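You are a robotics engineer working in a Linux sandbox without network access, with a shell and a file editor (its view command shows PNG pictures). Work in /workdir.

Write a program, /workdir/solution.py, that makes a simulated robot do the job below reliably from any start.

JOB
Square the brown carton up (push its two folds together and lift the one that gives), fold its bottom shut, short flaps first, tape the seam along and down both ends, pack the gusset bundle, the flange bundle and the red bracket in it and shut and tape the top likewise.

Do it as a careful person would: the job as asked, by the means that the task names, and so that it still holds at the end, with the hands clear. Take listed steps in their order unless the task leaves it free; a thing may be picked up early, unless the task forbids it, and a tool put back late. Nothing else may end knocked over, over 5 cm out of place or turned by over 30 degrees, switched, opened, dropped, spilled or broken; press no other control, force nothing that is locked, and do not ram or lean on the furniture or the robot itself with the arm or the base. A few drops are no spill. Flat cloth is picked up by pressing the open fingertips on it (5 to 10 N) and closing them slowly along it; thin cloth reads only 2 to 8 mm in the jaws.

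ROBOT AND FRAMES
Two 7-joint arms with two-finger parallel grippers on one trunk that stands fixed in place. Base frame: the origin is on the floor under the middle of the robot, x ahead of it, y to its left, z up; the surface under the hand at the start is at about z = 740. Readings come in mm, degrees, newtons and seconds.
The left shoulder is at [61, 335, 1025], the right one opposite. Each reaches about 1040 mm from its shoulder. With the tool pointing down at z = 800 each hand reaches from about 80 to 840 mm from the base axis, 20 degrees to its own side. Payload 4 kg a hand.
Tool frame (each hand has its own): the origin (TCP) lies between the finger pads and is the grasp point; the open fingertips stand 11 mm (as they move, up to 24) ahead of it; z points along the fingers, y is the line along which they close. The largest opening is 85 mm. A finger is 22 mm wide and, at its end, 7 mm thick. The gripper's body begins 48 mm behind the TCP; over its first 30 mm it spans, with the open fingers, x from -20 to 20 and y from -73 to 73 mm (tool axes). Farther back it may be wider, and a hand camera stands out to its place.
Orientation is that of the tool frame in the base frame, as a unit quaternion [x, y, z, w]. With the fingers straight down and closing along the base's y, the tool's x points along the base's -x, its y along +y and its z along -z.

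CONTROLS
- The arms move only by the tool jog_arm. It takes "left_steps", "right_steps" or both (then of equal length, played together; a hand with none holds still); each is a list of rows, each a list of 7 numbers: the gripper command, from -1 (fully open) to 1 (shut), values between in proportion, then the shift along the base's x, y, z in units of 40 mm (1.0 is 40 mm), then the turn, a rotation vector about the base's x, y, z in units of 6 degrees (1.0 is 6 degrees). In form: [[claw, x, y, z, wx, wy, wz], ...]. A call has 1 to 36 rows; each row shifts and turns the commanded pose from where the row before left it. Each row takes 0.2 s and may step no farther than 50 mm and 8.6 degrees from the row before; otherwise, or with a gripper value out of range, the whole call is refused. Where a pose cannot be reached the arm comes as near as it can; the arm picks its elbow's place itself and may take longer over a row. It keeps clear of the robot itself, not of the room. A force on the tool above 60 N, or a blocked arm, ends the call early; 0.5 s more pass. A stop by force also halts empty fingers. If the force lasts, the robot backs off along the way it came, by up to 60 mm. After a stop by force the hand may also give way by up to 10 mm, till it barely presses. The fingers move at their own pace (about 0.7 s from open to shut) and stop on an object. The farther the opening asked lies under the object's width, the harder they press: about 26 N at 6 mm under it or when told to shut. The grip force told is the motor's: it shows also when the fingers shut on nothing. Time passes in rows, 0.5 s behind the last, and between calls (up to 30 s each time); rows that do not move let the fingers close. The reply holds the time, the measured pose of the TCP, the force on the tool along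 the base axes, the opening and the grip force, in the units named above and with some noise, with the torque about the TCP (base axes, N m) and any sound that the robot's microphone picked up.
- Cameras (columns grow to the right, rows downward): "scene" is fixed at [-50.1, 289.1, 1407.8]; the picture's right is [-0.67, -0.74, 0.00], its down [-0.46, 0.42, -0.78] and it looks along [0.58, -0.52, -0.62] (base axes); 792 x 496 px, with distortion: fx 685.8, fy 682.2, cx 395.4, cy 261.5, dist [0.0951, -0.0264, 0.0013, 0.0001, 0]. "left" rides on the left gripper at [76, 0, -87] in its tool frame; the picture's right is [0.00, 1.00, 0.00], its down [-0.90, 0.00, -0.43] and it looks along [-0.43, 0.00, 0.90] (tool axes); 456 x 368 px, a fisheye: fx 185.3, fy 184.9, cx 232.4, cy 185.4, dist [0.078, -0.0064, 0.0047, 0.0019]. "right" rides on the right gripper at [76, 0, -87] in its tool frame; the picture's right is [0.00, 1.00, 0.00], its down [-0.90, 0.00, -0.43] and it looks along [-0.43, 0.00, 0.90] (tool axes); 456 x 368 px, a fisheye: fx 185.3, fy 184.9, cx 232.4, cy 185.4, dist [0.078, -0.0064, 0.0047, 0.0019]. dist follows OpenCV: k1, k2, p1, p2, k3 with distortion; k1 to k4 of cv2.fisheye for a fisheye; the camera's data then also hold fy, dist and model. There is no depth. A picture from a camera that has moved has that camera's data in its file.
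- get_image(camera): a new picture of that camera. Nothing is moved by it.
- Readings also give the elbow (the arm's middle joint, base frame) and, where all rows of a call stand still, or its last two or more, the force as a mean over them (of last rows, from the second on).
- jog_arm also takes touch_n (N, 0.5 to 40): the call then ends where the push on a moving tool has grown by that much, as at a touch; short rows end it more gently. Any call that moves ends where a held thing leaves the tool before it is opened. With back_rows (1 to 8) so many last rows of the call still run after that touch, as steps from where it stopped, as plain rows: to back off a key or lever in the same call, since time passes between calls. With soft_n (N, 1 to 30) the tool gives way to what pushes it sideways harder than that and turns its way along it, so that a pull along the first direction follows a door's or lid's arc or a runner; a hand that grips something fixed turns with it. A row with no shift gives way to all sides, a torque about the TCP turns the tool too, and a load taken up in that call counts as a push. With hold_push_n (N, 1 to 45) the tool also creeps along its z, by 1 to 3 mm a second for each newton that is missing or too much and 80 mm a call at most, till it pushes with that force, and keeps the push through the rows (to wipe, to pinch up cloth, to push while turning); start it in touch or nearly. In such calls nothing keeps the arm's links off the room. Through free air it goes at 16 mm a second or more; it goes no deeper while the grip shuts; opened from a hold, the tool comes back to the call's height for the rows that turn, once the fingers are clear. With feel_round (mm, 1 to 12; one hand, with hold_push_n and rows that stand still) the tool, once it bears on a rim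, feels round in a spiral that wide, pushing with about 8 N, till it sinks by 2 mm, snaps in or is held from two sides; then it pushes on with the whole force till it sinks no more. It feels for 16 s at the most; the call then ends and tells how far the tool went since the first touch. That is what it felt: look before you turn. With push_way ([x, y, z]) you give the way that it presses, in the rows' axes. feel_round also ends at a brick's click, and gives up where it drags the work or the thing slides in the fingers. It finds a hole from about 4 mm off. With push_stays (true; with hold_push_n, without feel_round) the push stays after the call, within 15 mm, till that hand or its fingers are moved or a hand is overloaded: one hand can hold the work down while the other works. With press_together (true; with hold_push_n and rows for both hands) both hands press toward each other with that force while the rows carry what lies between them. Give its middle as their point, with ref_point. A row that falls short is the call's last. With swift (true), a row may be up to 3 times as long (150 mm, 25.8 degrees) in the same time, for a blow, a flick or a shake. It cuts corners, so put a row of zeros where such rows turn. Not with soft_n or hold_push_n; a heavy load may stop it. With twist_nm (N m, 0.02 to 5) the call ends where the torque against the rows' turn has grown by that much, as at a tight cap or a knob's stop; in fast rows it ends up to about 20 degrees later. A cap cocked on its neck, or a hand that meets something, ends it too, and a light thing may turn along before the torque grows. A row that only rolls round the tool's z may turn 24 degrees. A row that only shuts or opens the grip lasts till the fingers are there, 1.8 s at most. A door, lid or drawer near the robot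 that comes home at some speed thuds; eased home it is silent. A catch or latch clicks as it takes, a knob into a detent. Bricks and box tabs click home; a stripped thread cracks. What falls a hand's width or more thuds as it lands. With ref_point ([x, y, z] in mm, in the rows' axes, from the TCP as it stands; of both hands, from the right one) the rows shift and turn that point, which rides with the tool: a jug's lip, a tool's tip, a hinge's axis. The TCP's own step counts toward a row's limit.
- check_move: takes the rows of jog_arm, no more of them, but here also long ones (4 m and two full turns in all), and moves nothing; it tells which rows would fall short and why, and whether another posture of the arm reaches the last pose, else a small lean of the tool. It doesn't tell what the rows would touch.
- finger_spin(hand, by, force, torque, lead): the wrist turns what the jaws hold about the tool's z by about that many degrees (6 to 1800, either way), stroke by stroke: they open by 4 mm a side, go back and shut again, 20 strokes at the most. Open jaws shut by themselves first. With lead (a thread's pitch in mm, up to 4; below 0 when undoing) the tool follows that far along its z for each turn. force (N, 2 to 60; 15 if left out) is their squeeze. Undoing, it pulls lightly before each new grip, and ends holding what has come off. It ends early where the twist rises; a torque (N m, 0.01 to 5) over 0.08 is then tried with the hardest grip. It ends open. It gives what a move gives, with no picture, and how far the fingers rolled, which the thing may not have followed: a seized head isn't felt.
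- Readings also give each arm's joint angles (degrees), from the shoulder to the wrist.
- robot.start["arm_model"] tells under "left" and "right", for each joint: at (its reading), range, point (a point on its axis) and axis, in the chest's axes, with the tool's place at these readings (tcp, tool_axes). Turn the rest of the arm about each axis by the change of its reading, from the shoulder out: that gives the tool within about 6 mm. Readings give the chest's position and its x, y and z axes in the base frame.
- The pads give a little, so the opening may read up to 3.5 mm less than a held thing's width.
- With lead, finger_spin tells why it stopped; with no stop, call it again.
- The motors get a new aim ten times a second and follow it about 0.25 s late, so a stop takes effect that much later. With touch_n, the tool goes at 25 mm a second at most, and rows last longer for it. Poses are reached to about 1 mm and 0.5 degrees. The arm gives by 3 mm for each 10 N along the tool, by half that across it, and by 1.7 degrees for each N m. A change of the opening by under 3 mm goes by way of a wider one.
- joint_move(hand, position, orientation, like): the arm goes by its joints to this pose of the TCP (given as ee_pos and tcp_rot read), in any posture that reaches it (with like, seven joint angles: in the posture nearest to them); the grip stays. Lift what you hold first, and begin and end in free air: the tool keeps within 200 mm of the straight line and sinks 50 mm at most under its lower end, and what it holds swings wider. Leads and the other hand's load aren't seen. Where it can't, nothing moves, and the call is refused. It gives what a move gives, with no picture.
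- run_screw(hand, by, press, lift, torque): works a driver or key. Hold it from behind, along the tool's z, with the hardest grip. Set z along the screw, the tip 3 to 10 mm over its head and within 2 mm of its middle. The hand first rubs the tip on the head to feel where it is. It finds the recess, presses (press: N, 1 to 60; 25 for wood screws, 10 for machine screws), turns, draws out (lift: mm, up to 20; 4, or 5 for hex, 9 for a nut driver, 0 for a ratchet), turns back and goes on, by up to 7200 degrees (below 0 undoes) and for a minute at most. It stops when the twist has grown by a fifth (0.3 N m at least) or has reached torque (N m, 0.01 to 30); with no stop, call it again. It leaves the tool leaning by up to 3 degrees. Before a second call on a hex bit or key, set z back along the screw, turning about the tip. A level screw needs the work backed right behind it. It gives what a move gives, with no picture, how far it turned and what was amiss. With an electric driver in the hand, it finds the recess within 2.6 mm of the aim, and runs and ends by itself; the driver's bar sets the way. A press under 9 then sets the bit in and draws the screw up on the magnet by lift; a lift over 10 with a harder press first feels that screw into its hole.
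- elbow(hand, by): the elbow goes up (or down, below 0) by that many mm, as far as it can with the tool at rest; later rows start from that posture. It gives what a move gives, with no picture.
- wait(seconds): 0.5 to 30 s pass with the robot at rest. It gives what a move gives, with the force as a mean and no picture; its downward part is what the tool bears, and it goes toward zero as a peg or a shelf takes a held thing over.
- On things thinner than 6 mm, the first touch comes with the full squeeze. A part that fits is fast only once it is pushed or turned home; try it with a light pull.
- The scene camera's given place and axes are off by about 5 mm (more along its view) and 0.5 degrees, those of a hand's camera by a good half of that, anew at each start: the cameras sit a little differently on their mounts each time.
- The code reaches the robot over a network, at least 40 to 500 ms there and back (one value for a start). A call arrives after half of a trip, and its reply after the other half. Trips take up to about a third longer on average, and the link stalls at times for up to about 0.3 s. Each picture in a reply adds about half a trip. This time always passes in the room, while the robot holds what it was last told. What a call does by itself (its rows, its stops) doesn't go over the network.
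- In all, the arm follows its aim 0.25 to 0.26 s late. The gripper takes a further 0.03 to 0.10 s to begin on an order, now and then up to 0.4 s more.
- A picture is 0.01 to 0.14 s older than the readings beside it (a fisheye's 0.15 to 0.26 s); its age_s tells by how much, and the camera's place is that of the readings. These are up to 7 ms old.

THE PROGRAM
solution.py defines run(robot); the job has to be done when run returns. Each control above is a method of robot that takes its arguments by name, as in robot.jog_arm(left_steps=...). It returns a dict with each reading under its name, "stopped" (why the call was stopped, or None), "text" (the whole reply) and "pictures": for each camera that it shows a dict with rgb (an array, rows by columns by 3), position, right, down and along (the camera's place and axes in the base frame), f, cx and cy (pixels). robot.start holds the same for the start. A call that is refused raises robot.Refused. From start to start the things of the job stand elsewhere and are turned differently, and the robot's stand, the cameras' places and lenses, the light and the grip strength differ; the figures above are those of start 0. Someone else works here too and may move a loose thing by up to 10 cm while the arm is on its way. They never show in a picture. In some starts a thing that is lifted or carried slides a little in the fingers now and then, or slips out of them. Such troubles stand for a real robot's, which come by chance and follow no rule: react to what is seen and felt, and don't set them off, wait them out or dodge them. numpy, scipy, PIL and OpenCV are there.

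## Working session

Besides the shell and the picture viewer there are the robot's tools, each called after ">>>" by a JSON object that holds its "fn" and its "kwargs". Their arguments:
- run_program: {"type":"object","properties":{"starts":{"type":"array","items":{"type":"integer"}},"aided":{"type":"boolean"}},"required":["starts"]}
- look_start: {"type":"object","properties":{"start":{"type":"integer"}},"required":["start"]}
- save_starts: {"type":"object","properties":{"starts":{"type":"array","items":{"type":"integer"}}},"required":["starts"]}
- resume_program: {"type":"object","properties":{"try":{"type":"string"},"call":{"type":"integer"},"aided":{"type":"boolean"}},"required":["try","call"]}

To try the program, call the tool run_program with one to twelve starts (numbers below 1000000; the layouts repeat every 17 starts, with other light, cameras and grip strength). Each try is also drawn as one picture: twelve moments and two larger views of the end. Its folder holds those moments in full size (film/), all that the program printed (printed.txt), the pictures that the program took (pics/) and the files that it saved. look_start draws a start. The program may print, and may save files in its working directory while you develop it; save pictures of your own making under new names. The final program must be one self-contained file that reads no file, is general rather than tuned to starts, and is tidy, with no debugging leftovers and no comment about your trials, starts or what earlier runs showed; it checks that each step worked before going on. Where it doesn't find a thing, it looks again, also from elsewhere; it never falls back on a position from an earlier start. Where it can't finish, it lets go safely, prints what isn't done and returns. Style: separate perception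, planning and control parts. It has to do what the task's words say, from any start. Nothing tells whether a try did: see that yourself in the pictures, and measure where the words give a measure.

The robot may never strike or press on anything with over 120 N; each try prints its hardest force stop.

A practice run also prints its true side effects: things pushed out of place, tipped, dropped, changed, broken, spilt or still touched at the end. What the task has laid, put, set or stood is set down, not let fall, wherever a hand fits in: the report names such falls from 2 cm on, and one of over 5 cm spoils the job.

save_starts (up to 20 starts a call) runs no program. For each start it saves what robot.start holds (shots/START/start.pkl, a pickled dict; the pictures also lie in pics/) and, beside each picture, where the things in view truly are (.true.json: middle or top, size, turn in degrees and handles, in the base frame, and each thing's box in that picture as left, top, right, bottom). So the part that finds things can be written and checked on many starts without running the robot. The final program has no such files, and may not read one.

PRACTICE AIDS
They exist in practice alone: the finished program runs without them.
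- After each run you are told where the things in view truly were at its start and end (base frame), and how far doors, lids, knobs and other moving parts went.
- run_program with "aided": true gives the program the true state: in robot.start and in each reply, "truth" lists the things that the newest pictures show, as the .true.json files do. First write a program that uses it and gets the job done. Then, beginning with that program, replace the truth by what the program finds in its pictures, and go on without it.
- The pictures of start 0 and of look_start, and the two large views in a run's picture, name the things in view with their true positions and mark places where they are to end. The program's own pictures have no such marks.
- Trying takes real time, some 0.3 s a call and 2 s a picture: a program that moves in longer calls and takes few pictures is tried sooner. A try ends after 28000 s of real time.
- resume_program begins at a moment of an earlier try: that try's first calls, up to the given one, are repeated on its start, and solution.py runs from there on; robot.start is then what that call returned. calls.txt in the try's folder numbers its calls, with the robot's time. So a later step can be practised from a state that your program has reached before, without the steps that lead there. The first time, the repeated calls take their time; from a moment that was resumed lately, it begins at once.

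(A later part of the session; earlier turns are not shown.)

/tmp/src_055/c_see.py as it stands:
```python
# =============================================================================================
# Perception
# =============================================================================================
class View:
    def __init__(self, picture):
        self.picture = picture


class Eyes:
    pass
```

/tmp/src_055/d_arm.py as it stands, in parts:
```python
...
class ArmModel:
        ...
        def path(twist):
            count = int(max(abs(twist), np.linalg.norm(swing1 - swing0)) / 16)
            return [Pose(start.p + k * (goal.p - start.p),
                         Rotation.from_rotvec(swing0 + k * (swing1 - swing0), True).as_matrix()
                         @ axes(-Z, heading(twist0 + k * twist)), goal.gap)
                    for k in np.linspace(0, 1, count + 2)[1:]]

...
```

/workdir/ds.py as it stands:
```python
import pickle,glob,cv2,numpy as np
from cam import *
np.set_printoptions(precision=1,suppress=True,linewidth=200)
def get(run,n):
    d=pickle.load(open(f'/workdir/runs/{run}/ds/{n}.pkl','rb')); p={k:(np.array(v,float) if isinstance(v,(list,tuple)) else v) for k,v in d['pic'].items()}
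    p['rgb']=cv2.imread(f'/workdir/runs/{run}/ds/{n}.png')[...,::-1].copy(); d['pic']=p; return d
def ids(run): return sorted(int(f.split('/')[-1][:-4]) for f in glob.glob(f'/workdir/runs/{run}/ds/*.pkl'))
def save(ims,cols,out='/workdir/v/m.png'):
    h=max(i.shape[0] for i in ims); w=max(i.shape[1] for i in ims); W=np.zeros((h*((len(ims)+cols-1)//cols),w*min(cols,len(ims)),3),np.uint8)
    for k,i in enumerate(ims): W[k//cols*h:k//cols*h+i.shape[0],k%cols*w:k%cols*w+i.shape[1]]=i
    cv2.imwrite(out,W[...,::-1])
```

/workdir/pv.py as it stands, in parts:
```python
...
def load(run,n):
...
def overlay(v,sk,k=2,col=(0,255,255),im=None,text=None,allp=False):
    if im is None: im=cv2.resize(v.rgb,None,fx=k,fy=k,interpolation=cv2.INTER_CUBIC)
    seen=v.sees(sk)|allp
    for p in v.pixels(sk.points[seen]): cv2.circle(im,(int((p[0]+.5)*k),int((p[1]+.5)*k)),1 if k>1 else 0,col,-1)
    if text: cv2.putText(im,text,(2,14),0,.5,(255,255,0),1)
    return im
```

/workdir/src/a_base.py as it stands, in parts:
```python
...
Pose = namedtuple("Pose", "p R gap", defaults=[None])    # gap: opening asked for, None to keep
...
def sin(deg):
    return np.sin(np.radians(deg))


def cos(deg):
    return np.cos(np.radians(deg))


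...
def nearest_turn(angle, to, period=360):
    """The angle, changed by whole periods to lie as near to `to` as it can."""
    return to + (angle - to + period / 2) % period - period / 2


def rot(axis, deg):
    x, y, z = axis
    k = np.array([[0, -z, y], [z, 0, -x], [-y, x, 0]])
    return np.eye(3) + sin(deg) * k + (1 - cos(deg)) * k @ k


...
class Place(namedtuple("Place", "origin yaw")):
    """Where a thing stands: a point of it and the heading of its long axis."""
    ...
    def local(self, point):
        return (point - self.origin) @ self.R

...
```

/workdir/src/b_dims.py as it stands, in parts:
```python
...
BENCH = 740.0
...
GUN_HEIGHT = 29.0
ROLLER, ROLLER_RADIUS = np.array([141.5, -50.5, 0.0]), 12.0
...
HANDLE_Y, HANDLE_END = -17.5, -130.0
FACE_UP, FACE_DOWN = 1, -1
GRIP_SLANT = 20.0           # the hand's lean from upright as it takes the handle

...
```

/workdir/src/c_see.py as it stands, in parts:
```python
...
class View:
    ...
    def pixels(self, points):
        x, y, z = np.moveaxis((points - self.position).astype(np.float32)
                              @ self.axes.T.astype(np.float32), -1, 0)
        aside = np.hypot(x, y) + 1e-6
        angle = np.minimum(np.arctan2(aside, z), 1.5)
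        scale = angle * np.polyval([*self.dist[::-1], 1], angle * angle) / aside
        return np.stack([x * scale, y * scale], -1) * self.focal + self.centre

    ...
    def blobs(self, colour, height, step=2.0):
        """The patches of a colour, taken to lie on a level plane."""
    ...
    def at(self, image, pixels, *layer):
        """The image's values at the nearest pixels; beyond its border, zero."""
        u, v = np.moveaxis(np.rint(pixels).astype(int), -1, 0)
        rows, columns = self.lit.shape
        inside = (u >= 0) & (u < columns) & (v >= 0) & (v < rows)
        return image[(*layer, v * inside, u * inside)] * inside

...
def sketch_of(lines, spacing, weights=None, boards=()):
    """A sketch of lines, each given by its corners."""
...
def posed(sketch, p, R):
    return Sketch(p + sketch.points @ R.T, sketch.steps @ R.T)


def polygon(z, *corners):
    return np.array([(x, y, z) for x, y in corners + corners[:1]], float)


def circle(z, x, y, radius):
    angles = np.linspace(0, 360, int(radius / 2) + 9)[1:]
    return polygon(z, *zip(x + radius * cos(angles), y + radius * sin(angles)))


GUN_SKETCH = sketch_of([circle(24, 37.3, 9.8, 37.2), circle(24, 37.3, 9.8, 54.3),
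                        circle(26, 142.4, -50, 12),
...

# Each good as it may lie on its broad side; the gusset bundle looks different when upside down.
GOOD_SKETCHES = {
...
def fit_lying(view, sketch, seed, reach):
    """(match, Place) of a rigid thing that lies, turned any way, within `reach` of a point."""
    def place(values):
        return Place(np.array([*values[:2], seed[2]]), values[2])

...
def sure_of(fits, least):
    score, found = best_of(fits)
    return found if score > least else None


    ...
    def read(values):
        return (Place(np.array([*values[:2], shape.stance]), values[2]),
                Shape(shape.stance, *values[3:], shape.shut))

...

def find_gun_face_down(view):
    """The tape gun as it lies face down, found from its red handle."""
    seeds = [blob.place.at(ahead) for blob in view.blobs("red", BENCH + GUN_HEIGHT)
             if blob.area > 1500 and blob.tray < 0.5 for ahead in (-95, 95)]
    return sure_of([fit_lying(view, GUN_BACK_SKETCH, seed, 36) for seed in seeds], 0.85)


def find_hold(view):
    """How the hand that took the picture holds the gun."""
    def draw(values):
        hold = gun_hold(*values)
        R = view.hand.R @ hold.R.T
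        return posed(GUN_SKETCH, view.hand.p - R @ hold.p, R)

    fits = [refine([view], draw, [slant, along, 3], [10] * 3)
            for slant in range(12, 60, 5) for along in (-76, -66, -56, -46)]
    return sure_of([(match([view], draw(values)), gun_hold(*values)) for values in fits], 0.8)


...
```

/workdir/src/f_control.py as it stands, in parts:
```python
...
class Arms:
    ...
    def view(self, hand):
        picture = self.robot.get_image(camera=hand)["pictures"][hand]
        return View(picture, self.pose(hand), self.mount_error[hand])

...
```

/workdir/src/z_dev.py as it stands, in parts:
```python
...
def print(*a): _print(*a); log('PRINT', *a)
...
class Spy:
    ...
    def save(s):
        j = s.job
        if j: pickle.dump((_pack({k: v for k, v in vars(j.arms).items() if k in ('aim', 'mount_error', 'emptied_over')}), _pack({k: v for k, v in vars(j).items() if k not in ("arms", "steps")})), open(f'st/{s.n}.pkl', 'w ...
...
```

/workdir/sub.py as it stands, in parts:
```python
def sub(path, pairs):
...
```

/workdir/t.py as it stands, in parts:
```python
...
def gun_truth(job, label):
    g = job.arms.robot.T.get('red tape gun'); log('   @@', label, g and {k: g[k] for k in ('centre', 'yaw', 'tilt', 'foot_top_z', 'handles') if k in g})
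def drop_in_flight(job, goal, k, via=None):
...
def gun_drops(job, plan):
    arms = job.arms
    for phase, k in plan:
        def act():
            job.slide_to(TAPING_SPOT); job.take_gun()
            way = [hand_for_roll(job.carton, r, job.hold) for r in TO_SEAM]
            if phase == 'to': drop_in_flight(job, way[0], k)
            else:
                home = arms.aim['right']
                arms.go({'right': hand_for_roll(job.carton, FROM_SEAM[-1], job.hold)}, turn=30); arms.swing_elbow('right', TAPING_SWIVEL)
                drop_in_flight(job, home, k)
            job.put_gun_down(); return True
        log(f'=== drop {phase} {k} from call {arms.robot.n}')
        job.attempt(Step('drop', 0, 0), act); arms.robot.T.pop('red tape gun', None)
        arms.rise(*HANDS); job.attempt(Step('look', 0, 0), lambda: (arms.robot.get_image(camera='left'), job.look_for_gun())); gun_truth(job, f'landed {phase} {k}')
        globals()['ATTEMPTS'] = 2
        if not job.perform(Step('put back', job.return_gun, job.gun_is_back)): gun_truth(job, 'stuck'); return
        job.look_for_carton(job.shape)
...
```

```bash
cd /workdir; cat > /tmp/a.py <<'E'
exec(open('/workdir/pv.py').read())
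L=[]
for r in ('061_start72','061_start73','061_start74'):
    for n in ids(r):
        d=get(r,n); g=d['truth'].get('red tape gun')
        if g and 60<g['tilt']<120 and 'look_for_gun' in d['tag']: L.append((r,n,g['centre'],g['yaw'],g['handles']))
seen=set(); ims=[]
for l in L:
    v=load(l[0],l[1]); key=(l[0],tuple((v.hand.p/60).round()))
    if key in seen: continue
    seen.add(key); print(l)
    im=v.rgb.copy(); cv2.putText(im,f'{l[0][-2:]} {l[1]}',(2,14),0,.5,(255,255,0),1); ims.append(im)
save(ims[:16],4)
E
python3 /tmp/a.py
```

```text
('061_start72', 173, [730.0, -547.0, 789.0], -152.0, [[813.0, -504.0, 772.0]])
('061_start72', 175, [730.0, -547.0, 789.0], -152.0, [[813.0, -504.0, 772.0]])
('061_start72', 177, [730.0, -547.0, 789.0], -152.0, [[813.0, -504.0, 772.0]])
('061_start72', 181, [730.0, -547.0, 789.0], -152.0, [[813.0, -504.0, 772.0]])
('061_start73', 140, [300.0, -638.0, 789.0], -107.0, [[328.0, -549.0, 772.0]])
('061_start73', 144, [300.0, -638.0, 789.0], -107.0, [[328.0, -549.0, 772.0]])
('061_start73', 146, [300.0, -638.0, 789.0], -107.0, [[328.0, -549.0, 772.0]])
('061_start73', 148, [300.0, -638.0, 789.0], -107.0, [[328.0, -549.0, 772.0]])
('061_start73', 150, [300.0, -638.0, 789.0], -107.0, [[328.0, -549.0, 772.0]])
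('061_start74', 134, [345.0, -343.0, 785.0], -32.0, [[268.0, -295.0, 757.0]])
('061_start74', 136, [345.0, -343.0, 785.0], -32.0, [[268.0, -295.0, 757.0]])
('061_start74', 138, [345.0, -343.0, 785.0], -32.0, [[268.0, -295.0, 757.0]])
('061_start74', 140, [345.0, -343.0, 785.0], -32.0, [[268.0, -295.0, 757.0]])
('061_start74', 142, [345.0, -343.0, 785.0], -32.0, [[268.0, -295.0, 757.0]])
('061_start74', 146, [345.0, -343.0, 785.0], -32.0, [[268.0, -295.0, 757.0]])
('061_start74', 157, [345.0, -343.0, 785.0], -32.0, [[268.0, -295.0, 757.0]])
('061_start74', 159, [345.0, -343.0, 785.0], -32.0, [[268.0, -295.0, 757.0]])
('061_start74', 163, [345.0, -343.0, 785.0], -32.0, [[268.0, -295.0, 757.0]])
```

View /workdir/v/m.png

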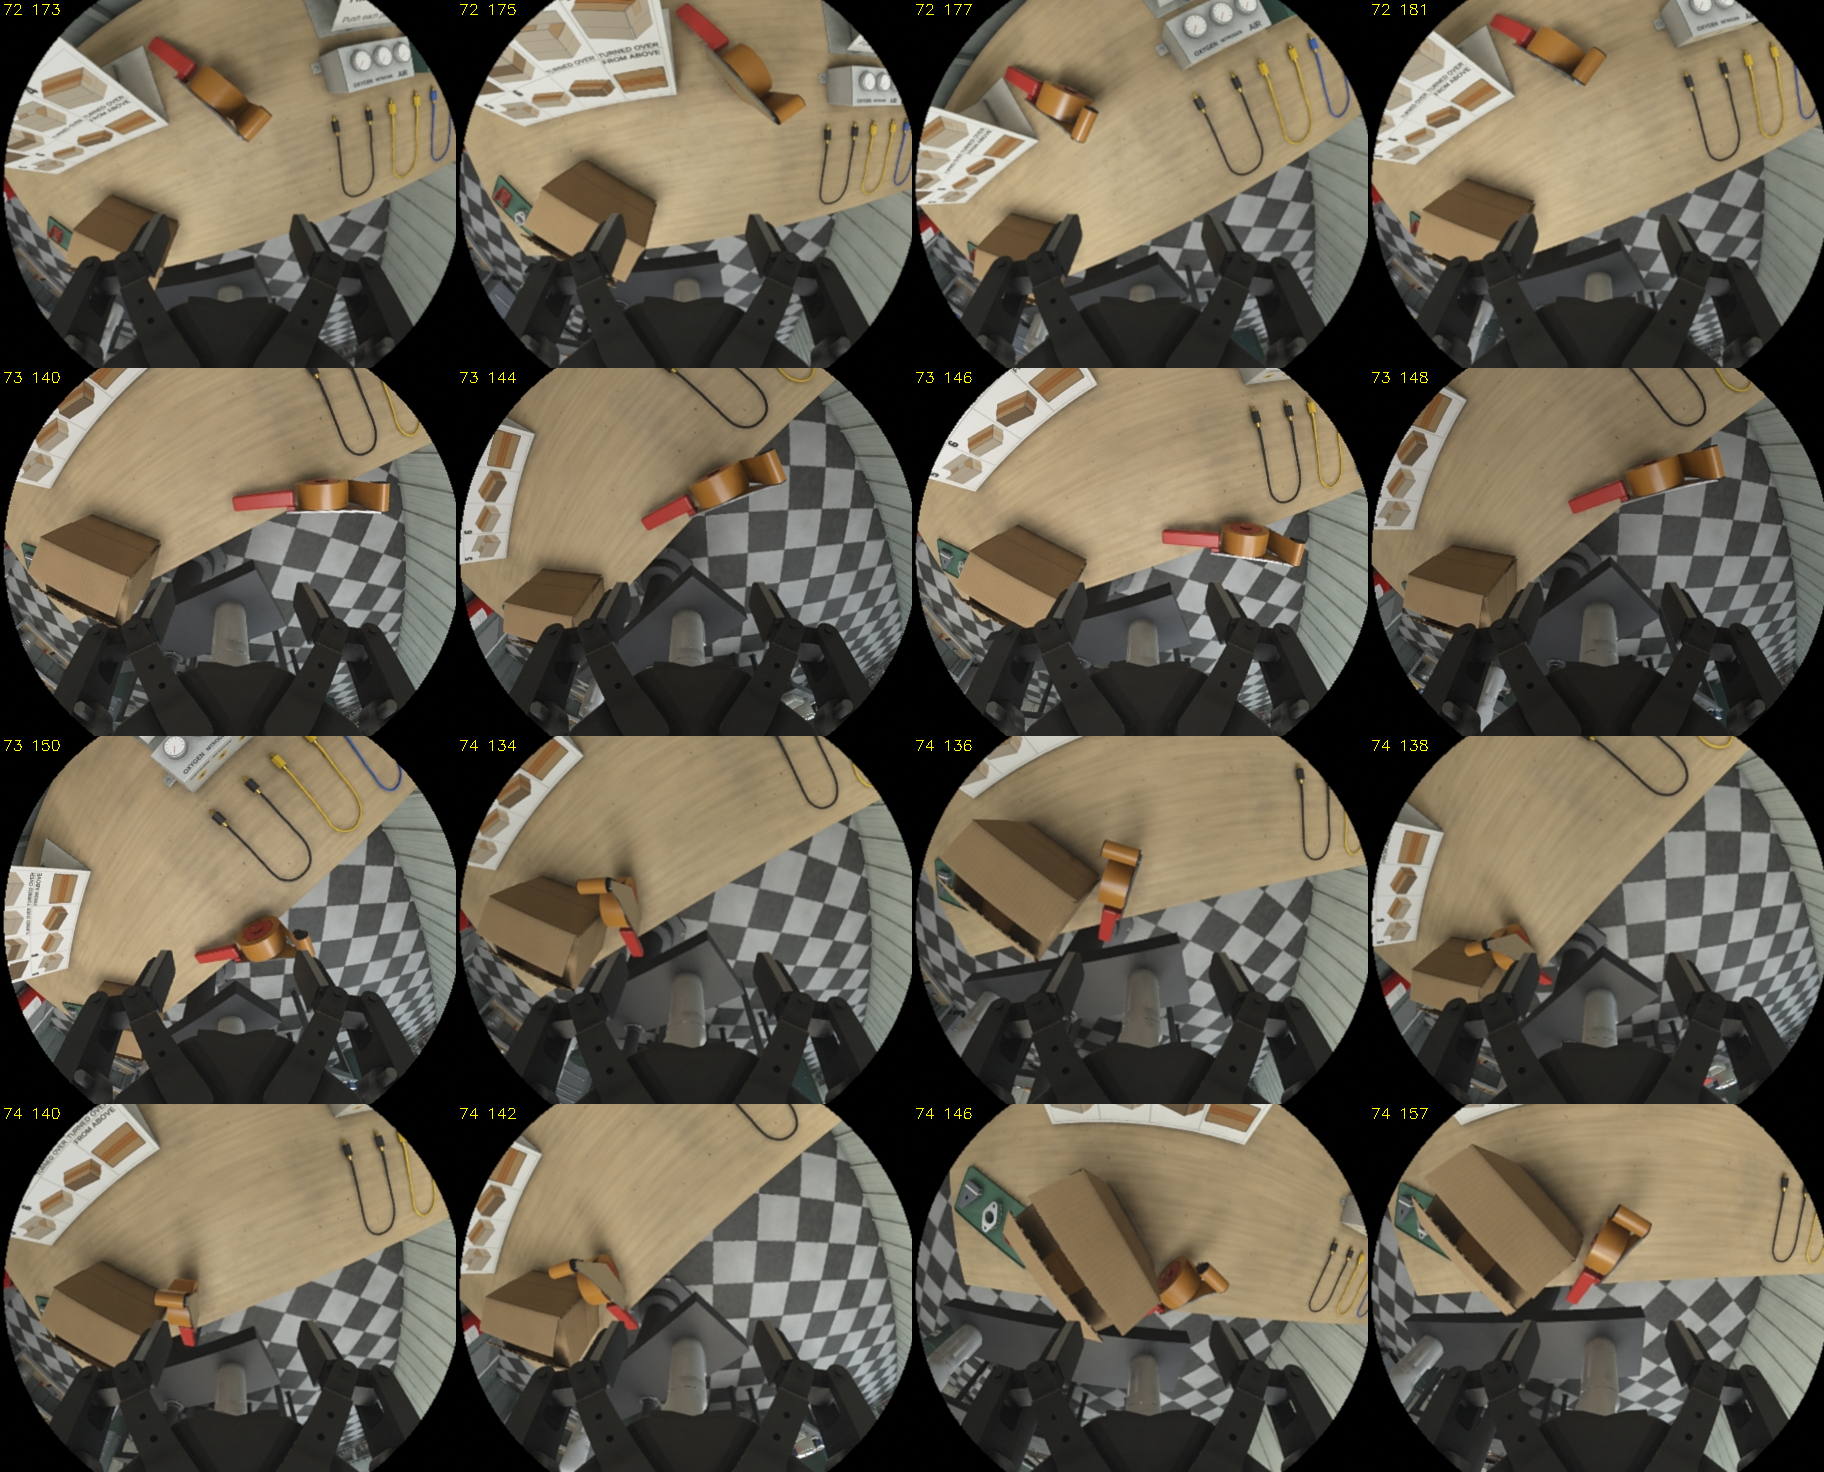

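```bash
cd /workdir; cat > /tmp/e.py <<'E'
import sys; sys.path.insert(0,'/workdir')
from sub import sub
sub('src/b_dims.py',[("FACE_UP, FACE_DOWN = 1, -1\n","""ROLL_MIDDLE, ROLL_RADIUS = (37.3, 9.8), 54.3
# How it may lie: its frame's pose, taken from a Place that is GUN_HEIGHT over the bench.
FACE_UP = Pose(0 * Z, np.eye(3))
FACE_DOWN = Pose(-2 * Z, rot(Y, -3.7) @ rot(X, 180))
ON_ITS_ROLL = Pose(20.7 * Z, rot(Y, -21.3) @ rot(X, -90))
ON_ITS_ROLLER = Pose(16.6 * Z, rot(Y, -6.5) @ rot(X, 90))
""")])
sub('src/c_see.py',[(("GUN_SKETCH = sketch_of(","# Each good as it may lie"),'''def roll_rim(z, first, last, radius=ROLL_RADIUS):
    angles = np.linspace(first, last, int((last - first) / 10) + 1)
    return polygon(z, *(ROLL_MIDDLE + radius * np.transpose([cos(angles), sin(angles)])))[:-1]


def edge_on_sketch(up):
    """The gun on its edge, with this sign of its y upward."""
    handle = polygon(HANDLE_Y + 10.8 * up, (-38, -9.5), (-154, -9.5), (-154, 9.5), (-38, 9.5))
    roller = polygon(ROLLER[1], (129.5, -25), (153.5, -25), (153.5, 25), (129.5, 25))
    return sketch_of([handle[:4, [0, 2, 1]], roller[:4, [0, 2, 1]], PLATE[::up][:3],
                      *[roll_rim(z, 90 * up - 70, 90 * up + 70) for z in (-24, 24)]], 6)


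PLATE = polygon(-28, (-38, -28.5), (-38, 25), (69, 24), (154, -46), (147, -54))
GUN_SKETCH = sketch_of([roll_rim(24, 0, 360, 37.2), roll_rim(24, 0, 360), circle(26, 142.4, -50, 12),
                        polygon(9.5, (-154, -28.3), (-21, -28.3), (-21, -6.7), (-154, -6.7))], 6)
FALLEN_GUN_SKETCHES = [(lie, posed(sketch, lie.p, lie.R)) for lie, sketch in (
    (FACE_DOWN,
     sketch_of([PLATE, polygon(-9.5, (-38, -28.3), (-154, -28.3), (-154, -6.7), (-38, -6.7))[:4],
                roll_rim(-24, 15, 140, 37.2), roll_rim(-24, 10, 155)], 6)),
    (ON_ITS_ROLL, edge_on_sketch(-1)), (ON_ITS_ROLLER, edge_on_sketch(1)))]

# Each good as it may lie'''),
(("def find_gun_face_down(view):","def find_hold"),'''def find_fallen_gun(view):
    """The place and the lie of a tape gun that is not face up, found from its red handle."""
    seeds = [blob.place.at(ahead) for blob in view.blobs("red", BENCH + GUN_HEIGHT)
             if blob.area > 1200 and blob.tray < 0.5 for ahead in (-93, 93)]
    fits = [(fit_lying(view, sketch, seed, 36), lie)
            for seed, (lie, sketch) in product(seeds, FALLEN_GUN_SKETCHES)]
    return sure_of([(score, (place, lie)) for (score, place), lie in fits], 0.87)


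def find_hold''')])
E
cat sub.py; cp -r src /tmp/src_061; python3 /tmp/e.py; sed -n '/^def roll_rim/,/^GOOD_SKETCHES/p' src/c_see.py | tail -8; grep -n -A3 "^def find_hold" src/c_see.py
```

```text
def sub(path, pairs):
    s=open(path).read()
    for a,b in pairs:
        if isinstance(a,tuple):
            i=s.index(a[0]); j=s.index(a[1],i) if a[1] else len(s); s=s[:i]+b+s[j:]
        else:
            assert s.count(a)==1,(path,a,s.count(a)); s=s.replace(a,b)
    open(path,'w').write(s)
FALLEN_GUN_SKETCHES = [(lie, posed(sketch, lie.p, lie.R)) for lie, sketch in (
    (FACE_DOWN,
     sketch_of([PLATE, polygon(-9.5, (-38, -28.3), (-154, -28.3), (-154, -6.7), (-38, -6.7))[:4],
                roll_rim(-24, 15, 140, 37.2), roll_rim(-24, 10, 155)], 6)),
    (ON_ITS_ROLL, edge_on_sketch(-1)), (ON_ITS_ROLLER, edge_on_sketch(1)))]

# Each good as it may lie# Each good as it may lie on its broad side; the gusset bundle looks different when upside down.
GOOD_SKETCHES = {
394:def find_holddef find_hold(view):
395-    """How the hand that took the picture holds the gun."""
396-    def draw(values):
397-        hold = gun_hold(*values)
```

```bash
cd /workdir; cat > /tmp/e.py <<'E'
import sys; sys.path.insert(0,'/workdir')
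from sub import sub
sub('src/c_see.py',[("# Each good as it may lie# Each good","# Each good"),("def find_holddef find_hold","def find_hold"),
("""    return sketch_of([handle[:4, [0, 2, 1]], roller[:4, [0, 2, 1]], PLATE[::up][:3],
""","""    plate = PLATE[1:4] if up > 0 else PLATE[4:]
    return sketch_of([handle[:4, [0, 2, 1]], roller[:4, [0, 2, 1]], plate,
""")])
E
python3 /tmp/e.py; cat > /tmp/a.py <<'E'
exec(open('/workdir/pv.py').read())
import os
ims=[]; seen=set()
NAMES=['down','A','B']
for r in sorted(os.path.basename(p) for p in glob.glob('/workdir/runs/061_start7[0-6]')):
    for n in ids(r):
        d=get(r,n); g=d['truth'].get('red tape gun')
        if not (g and 60<g['tilt'] and 'look_for_gun' in d['tag']): continue
        v=load(r,n); key=(r,tuple((v.hand.p/60).round()),g['yaw'])
        if key in seen: continue
        seen.add(key); t0=time.time()
        seeds=[b.place.at(a) for b in v.blobs('red',BENCH+29) if b.area>1200 and b.tray<.5 for a in (-93,93)]
        fits=sorted([(*fit_lying(v,sk,s,36),i) for s in seeds for i,(lie,sk) in enumerate(FALLEN_GUN_SKETCHES)],key=lambda f:-f[0])
        T=Place(np.array(g['centre']),g['yaw'])
        print(r[-2:],n,'tilt',g['tilt'],[(round(f[0],2),NAMES[f[2]],T.local(f[1].origin)[:2].round().astype(int).tolist(),round(nearest_turn(f[1].yaw-T.yaw,0))) for f in fits[:3]],round(time.time()-t0,1))
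        if fits and g['tilt']<120:
            f=fits[0]; im=overlay(v,posed(FALLEN_GUN_SKETCHES[f[2]][1],f[1].origin,f[1].R),3); c=v.pixels(T.origin)*3
            im=np.pad(im,((200,200),(200,200),(0,0))); x,y=c.astype(int)+200; im=im[max(y-200,0):y+200,max(x-200,0):x+200].copy(); cv2.putText(im,f'{r[-2:]} {n} {f[0]:.2f}',(2,14),0,.5,(255,255,0),1); ims.append(im)
save(ims[:15],5)
E
python3 /tmp/a.py
```

```text
70 93 tilt 176 [(np.float64(0.97), 'down', [1, 2], 0), (np.float64(0.72), 'A', [-27, 9], -4), (np.float64(0.71), 'B', [-202, 26], 176)] 2.2
70 96 tilt 176 [(np.float64(0.98), 'down', [0, 3], 0), (np.float64(0.86), 'B', [-6, 17], -1), (np.float64(0.79), 'A', [19, 18], -166)] 2.2
70 148 tilt 176 [(np.float64(0.96), 'down', [-1, -2], 0), (np.float64(0.77), 'A', [-11, -12], -4), (np.float64(0.73), 'A', [-141, 8], -23)] 2.1
70 150 tilt 176 [(np.float64(0.98), 'down', [-1, -2], 1), (np.float64(0.77), 'A', [-21, -3], 2), (np.float64(0.75), 'B', [-16, -1], 4)] 2.2
72 94 tilt 176 [(np.float64(0.97), 'down', [-2, 1], 1), (np.float64(0.85), 'B', [-5, 14], -1), (np.float64(0.76), 'A', [17, 18], -167)] 2.2
72 147 tilt 176 [] 0.0
72 149 tilt 176 [(np.float64(0.97), 'down', [-2, 2], 0), (np.float64(0.73), 'down', [-169, 45], -13), (np.float64(0.73), 'B', [-6, 8], 2)] 2.2
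72 151 tilt 176 [(np.float64(0.96), 'down', [-2, 2], 0), (np.float64(0.89), 'B', [-206, 55], -12), (np.float64(0.8), 'B', [-10, 17], -1)] 2.2
72 173 tilt 90 [(np.float64(0.93), 'A', [1, 3], -1), (np.float64(0.82), 'B', [-5, -2], 2), (np.float64(0.7), 'A', [-236, -13], 47)] 2.2
72 175 tilt 90 [(np.float64(0.88), 'A', [0, 3], 0), (np.float64(0.68), 'down', [4, 7], 12), (np.float64(0.67), 'A', [-153, -35], -16)] 1.8
72 177 tilt 90 [(np.float64(0.93), 'A', [3, 4], -2), (np.float64(0.77), 'A', [-221, -17], -97), (np.float64(0.68), 'B', [-13, 10], -9)] 1.6
72 181 tilt 90 [(np.float64(0.95), 'A', [2, 3], 0), (np.float64(0.72), 'B', [-47, -3], 3), (np.float64(0.63), 'down', [9, 15], 24)] 1.6
73 121 tilt 176 [(np.float64(0.96), 'down', [0, 4], 0), (np.float64(0.82), 'A', [-1, 18], -1), (np.float64(0.76), 'B', [-6, 16], -3)] 1.6
73 123 tilt 176 [(np.float64(0.97), 'down', [0, 3], 0), (np.float64(0.85), 'B', [-3, 14], 3), (np.float64(0.74), 'A', [17, 35], -165)] 1.5
73 125 tilt 176 [(np.float64(0.97), 'down', [0, 2], 0), (np.float64(0.85), 'B', [-2, 17], -1), (np.float64(0.78), 'A', [17, 21], -169)] 1.6
73 140 tilt 90 [(np.float64(0.96), 'A', [3, 3], 0), (np.float64(0.8), 'B', [46, 3], -10), (np.float64(0.74), 'down', [49, -5], 166)] 1.5
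73 144 tilt 90 [(np.float64(0.93), 'A', [1, 5], -2), (np.float64(0.88), 'B', [10, 6], -8), (np.float64(0.7), 'down', [49, -32], 139)] 1.5
73 146 tilt 90 [(np.float64(0.85), 'A', [3, 6], -3), (np.float64(0.82), 'down', [39, -9], 155), (np.float64(0.81), 'B', [-15, 12], -10)] 1.6
73 148 tilt 90 [(np.float64(0.96), 'A', [0, 4], -1), (np.float64(0.87), 'B', [0, 8], -9), (np.float64(0.72), 'down', [48, -3], 163)] 1.5
73 150 tilt 90 [(np.float64(0.75), 'down', [-23, 25], -1), (np.float64(0.75), 'A', [-29, 44], 169), (np.float64(0.73), 'B', [-50, 35], 1)] 1.6
74 134 tilt 90 [(np.float64(0.65), 'down', [-32, -114], -64), (np.float64(0.65), 'B', [-48, 73], -31), (np.float64(0.6), 'B', [-8, -81], 78)] 1.8
74 136 tilt 90 [(np.float64(0.95), 'A', [-9, 3], 1), (np.float64(0.76), 'B', [-131, -30], 17), (np.float64(0.75), 'down', [-138, 5], 119)] 2.0
74 138 tilt 90 [] 0.0
74 140 tilt 90 [] 0.0
74 142 tilt 90 [] 0.0
74 146 tilt 90 [] 0.0
74 157 tilt 90 [(np.float64(0.9), 'A', [-8, 8], -4), (np.float64(0.79), 'B', [-32, 16], -10), (np.float64(0.78), 'A', [-131, 8], -13)] 1.5
74 159 tilt 90 [(np.float64(0.79), 'A', [-33, -21], 148), (np.float64(0.73), 'A', [-174, 62], 78), (np.float64(0.73), 'B', [-146, 55], 138)] 1.5
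74 163 tilt 90 [(np.float64(0.93), 'A', [-9, 1], 3), (np.float64(0.88), 'B', [-156, 57], -10), (np.float64(0.86), 'A', [-111, -11], -15)] 1.9
75 157 tilt 174 [] 0.0
75 159 tilt 174 [] 0.0
75 161 tilt 174 [] 0.0
75 163 tilt 174 [] 0.0
75 166 tilt 174 [(np.float64(0.97), 'down', [1, 4], 0), (np.float64(0.86), 'A', [-22, -10], -7), (np.float64(0.82), 'A', [-131, 1], -12)] 1.8
75 168 tilt 174 [(np.float64(0.95), 'down', [1, 3], 1), (np.float64(0.83), 'A', [-138, -5], 24), (np.float64(0.75), 'B', [-148, -8], -64)] 1.8
75 172 tilt 174 [(np.float64(0.96), 'down', [1, 3], 0), (np.float64(0.91), 'A', [-136, -6], -14), (np.float64(0.83), 'A', [-1, -12], -5)] 1.5
76 95 tilt 176 [(np.float64(0.96), 'down', [0, 3], 0), (np.float64(0.77), 'A', [-12, -9], -8), (np.float64(0.71), 'A', [-214, 65], 163)] 1.5
76 97 tilt 176 [(np.float64(0.96), 'down', [-2, 3], 1), (np.float64(0.8), 'B', [-14, 12], 4), (np.float64(0.77), 'A', [17, 18], -165)] 1.6
```

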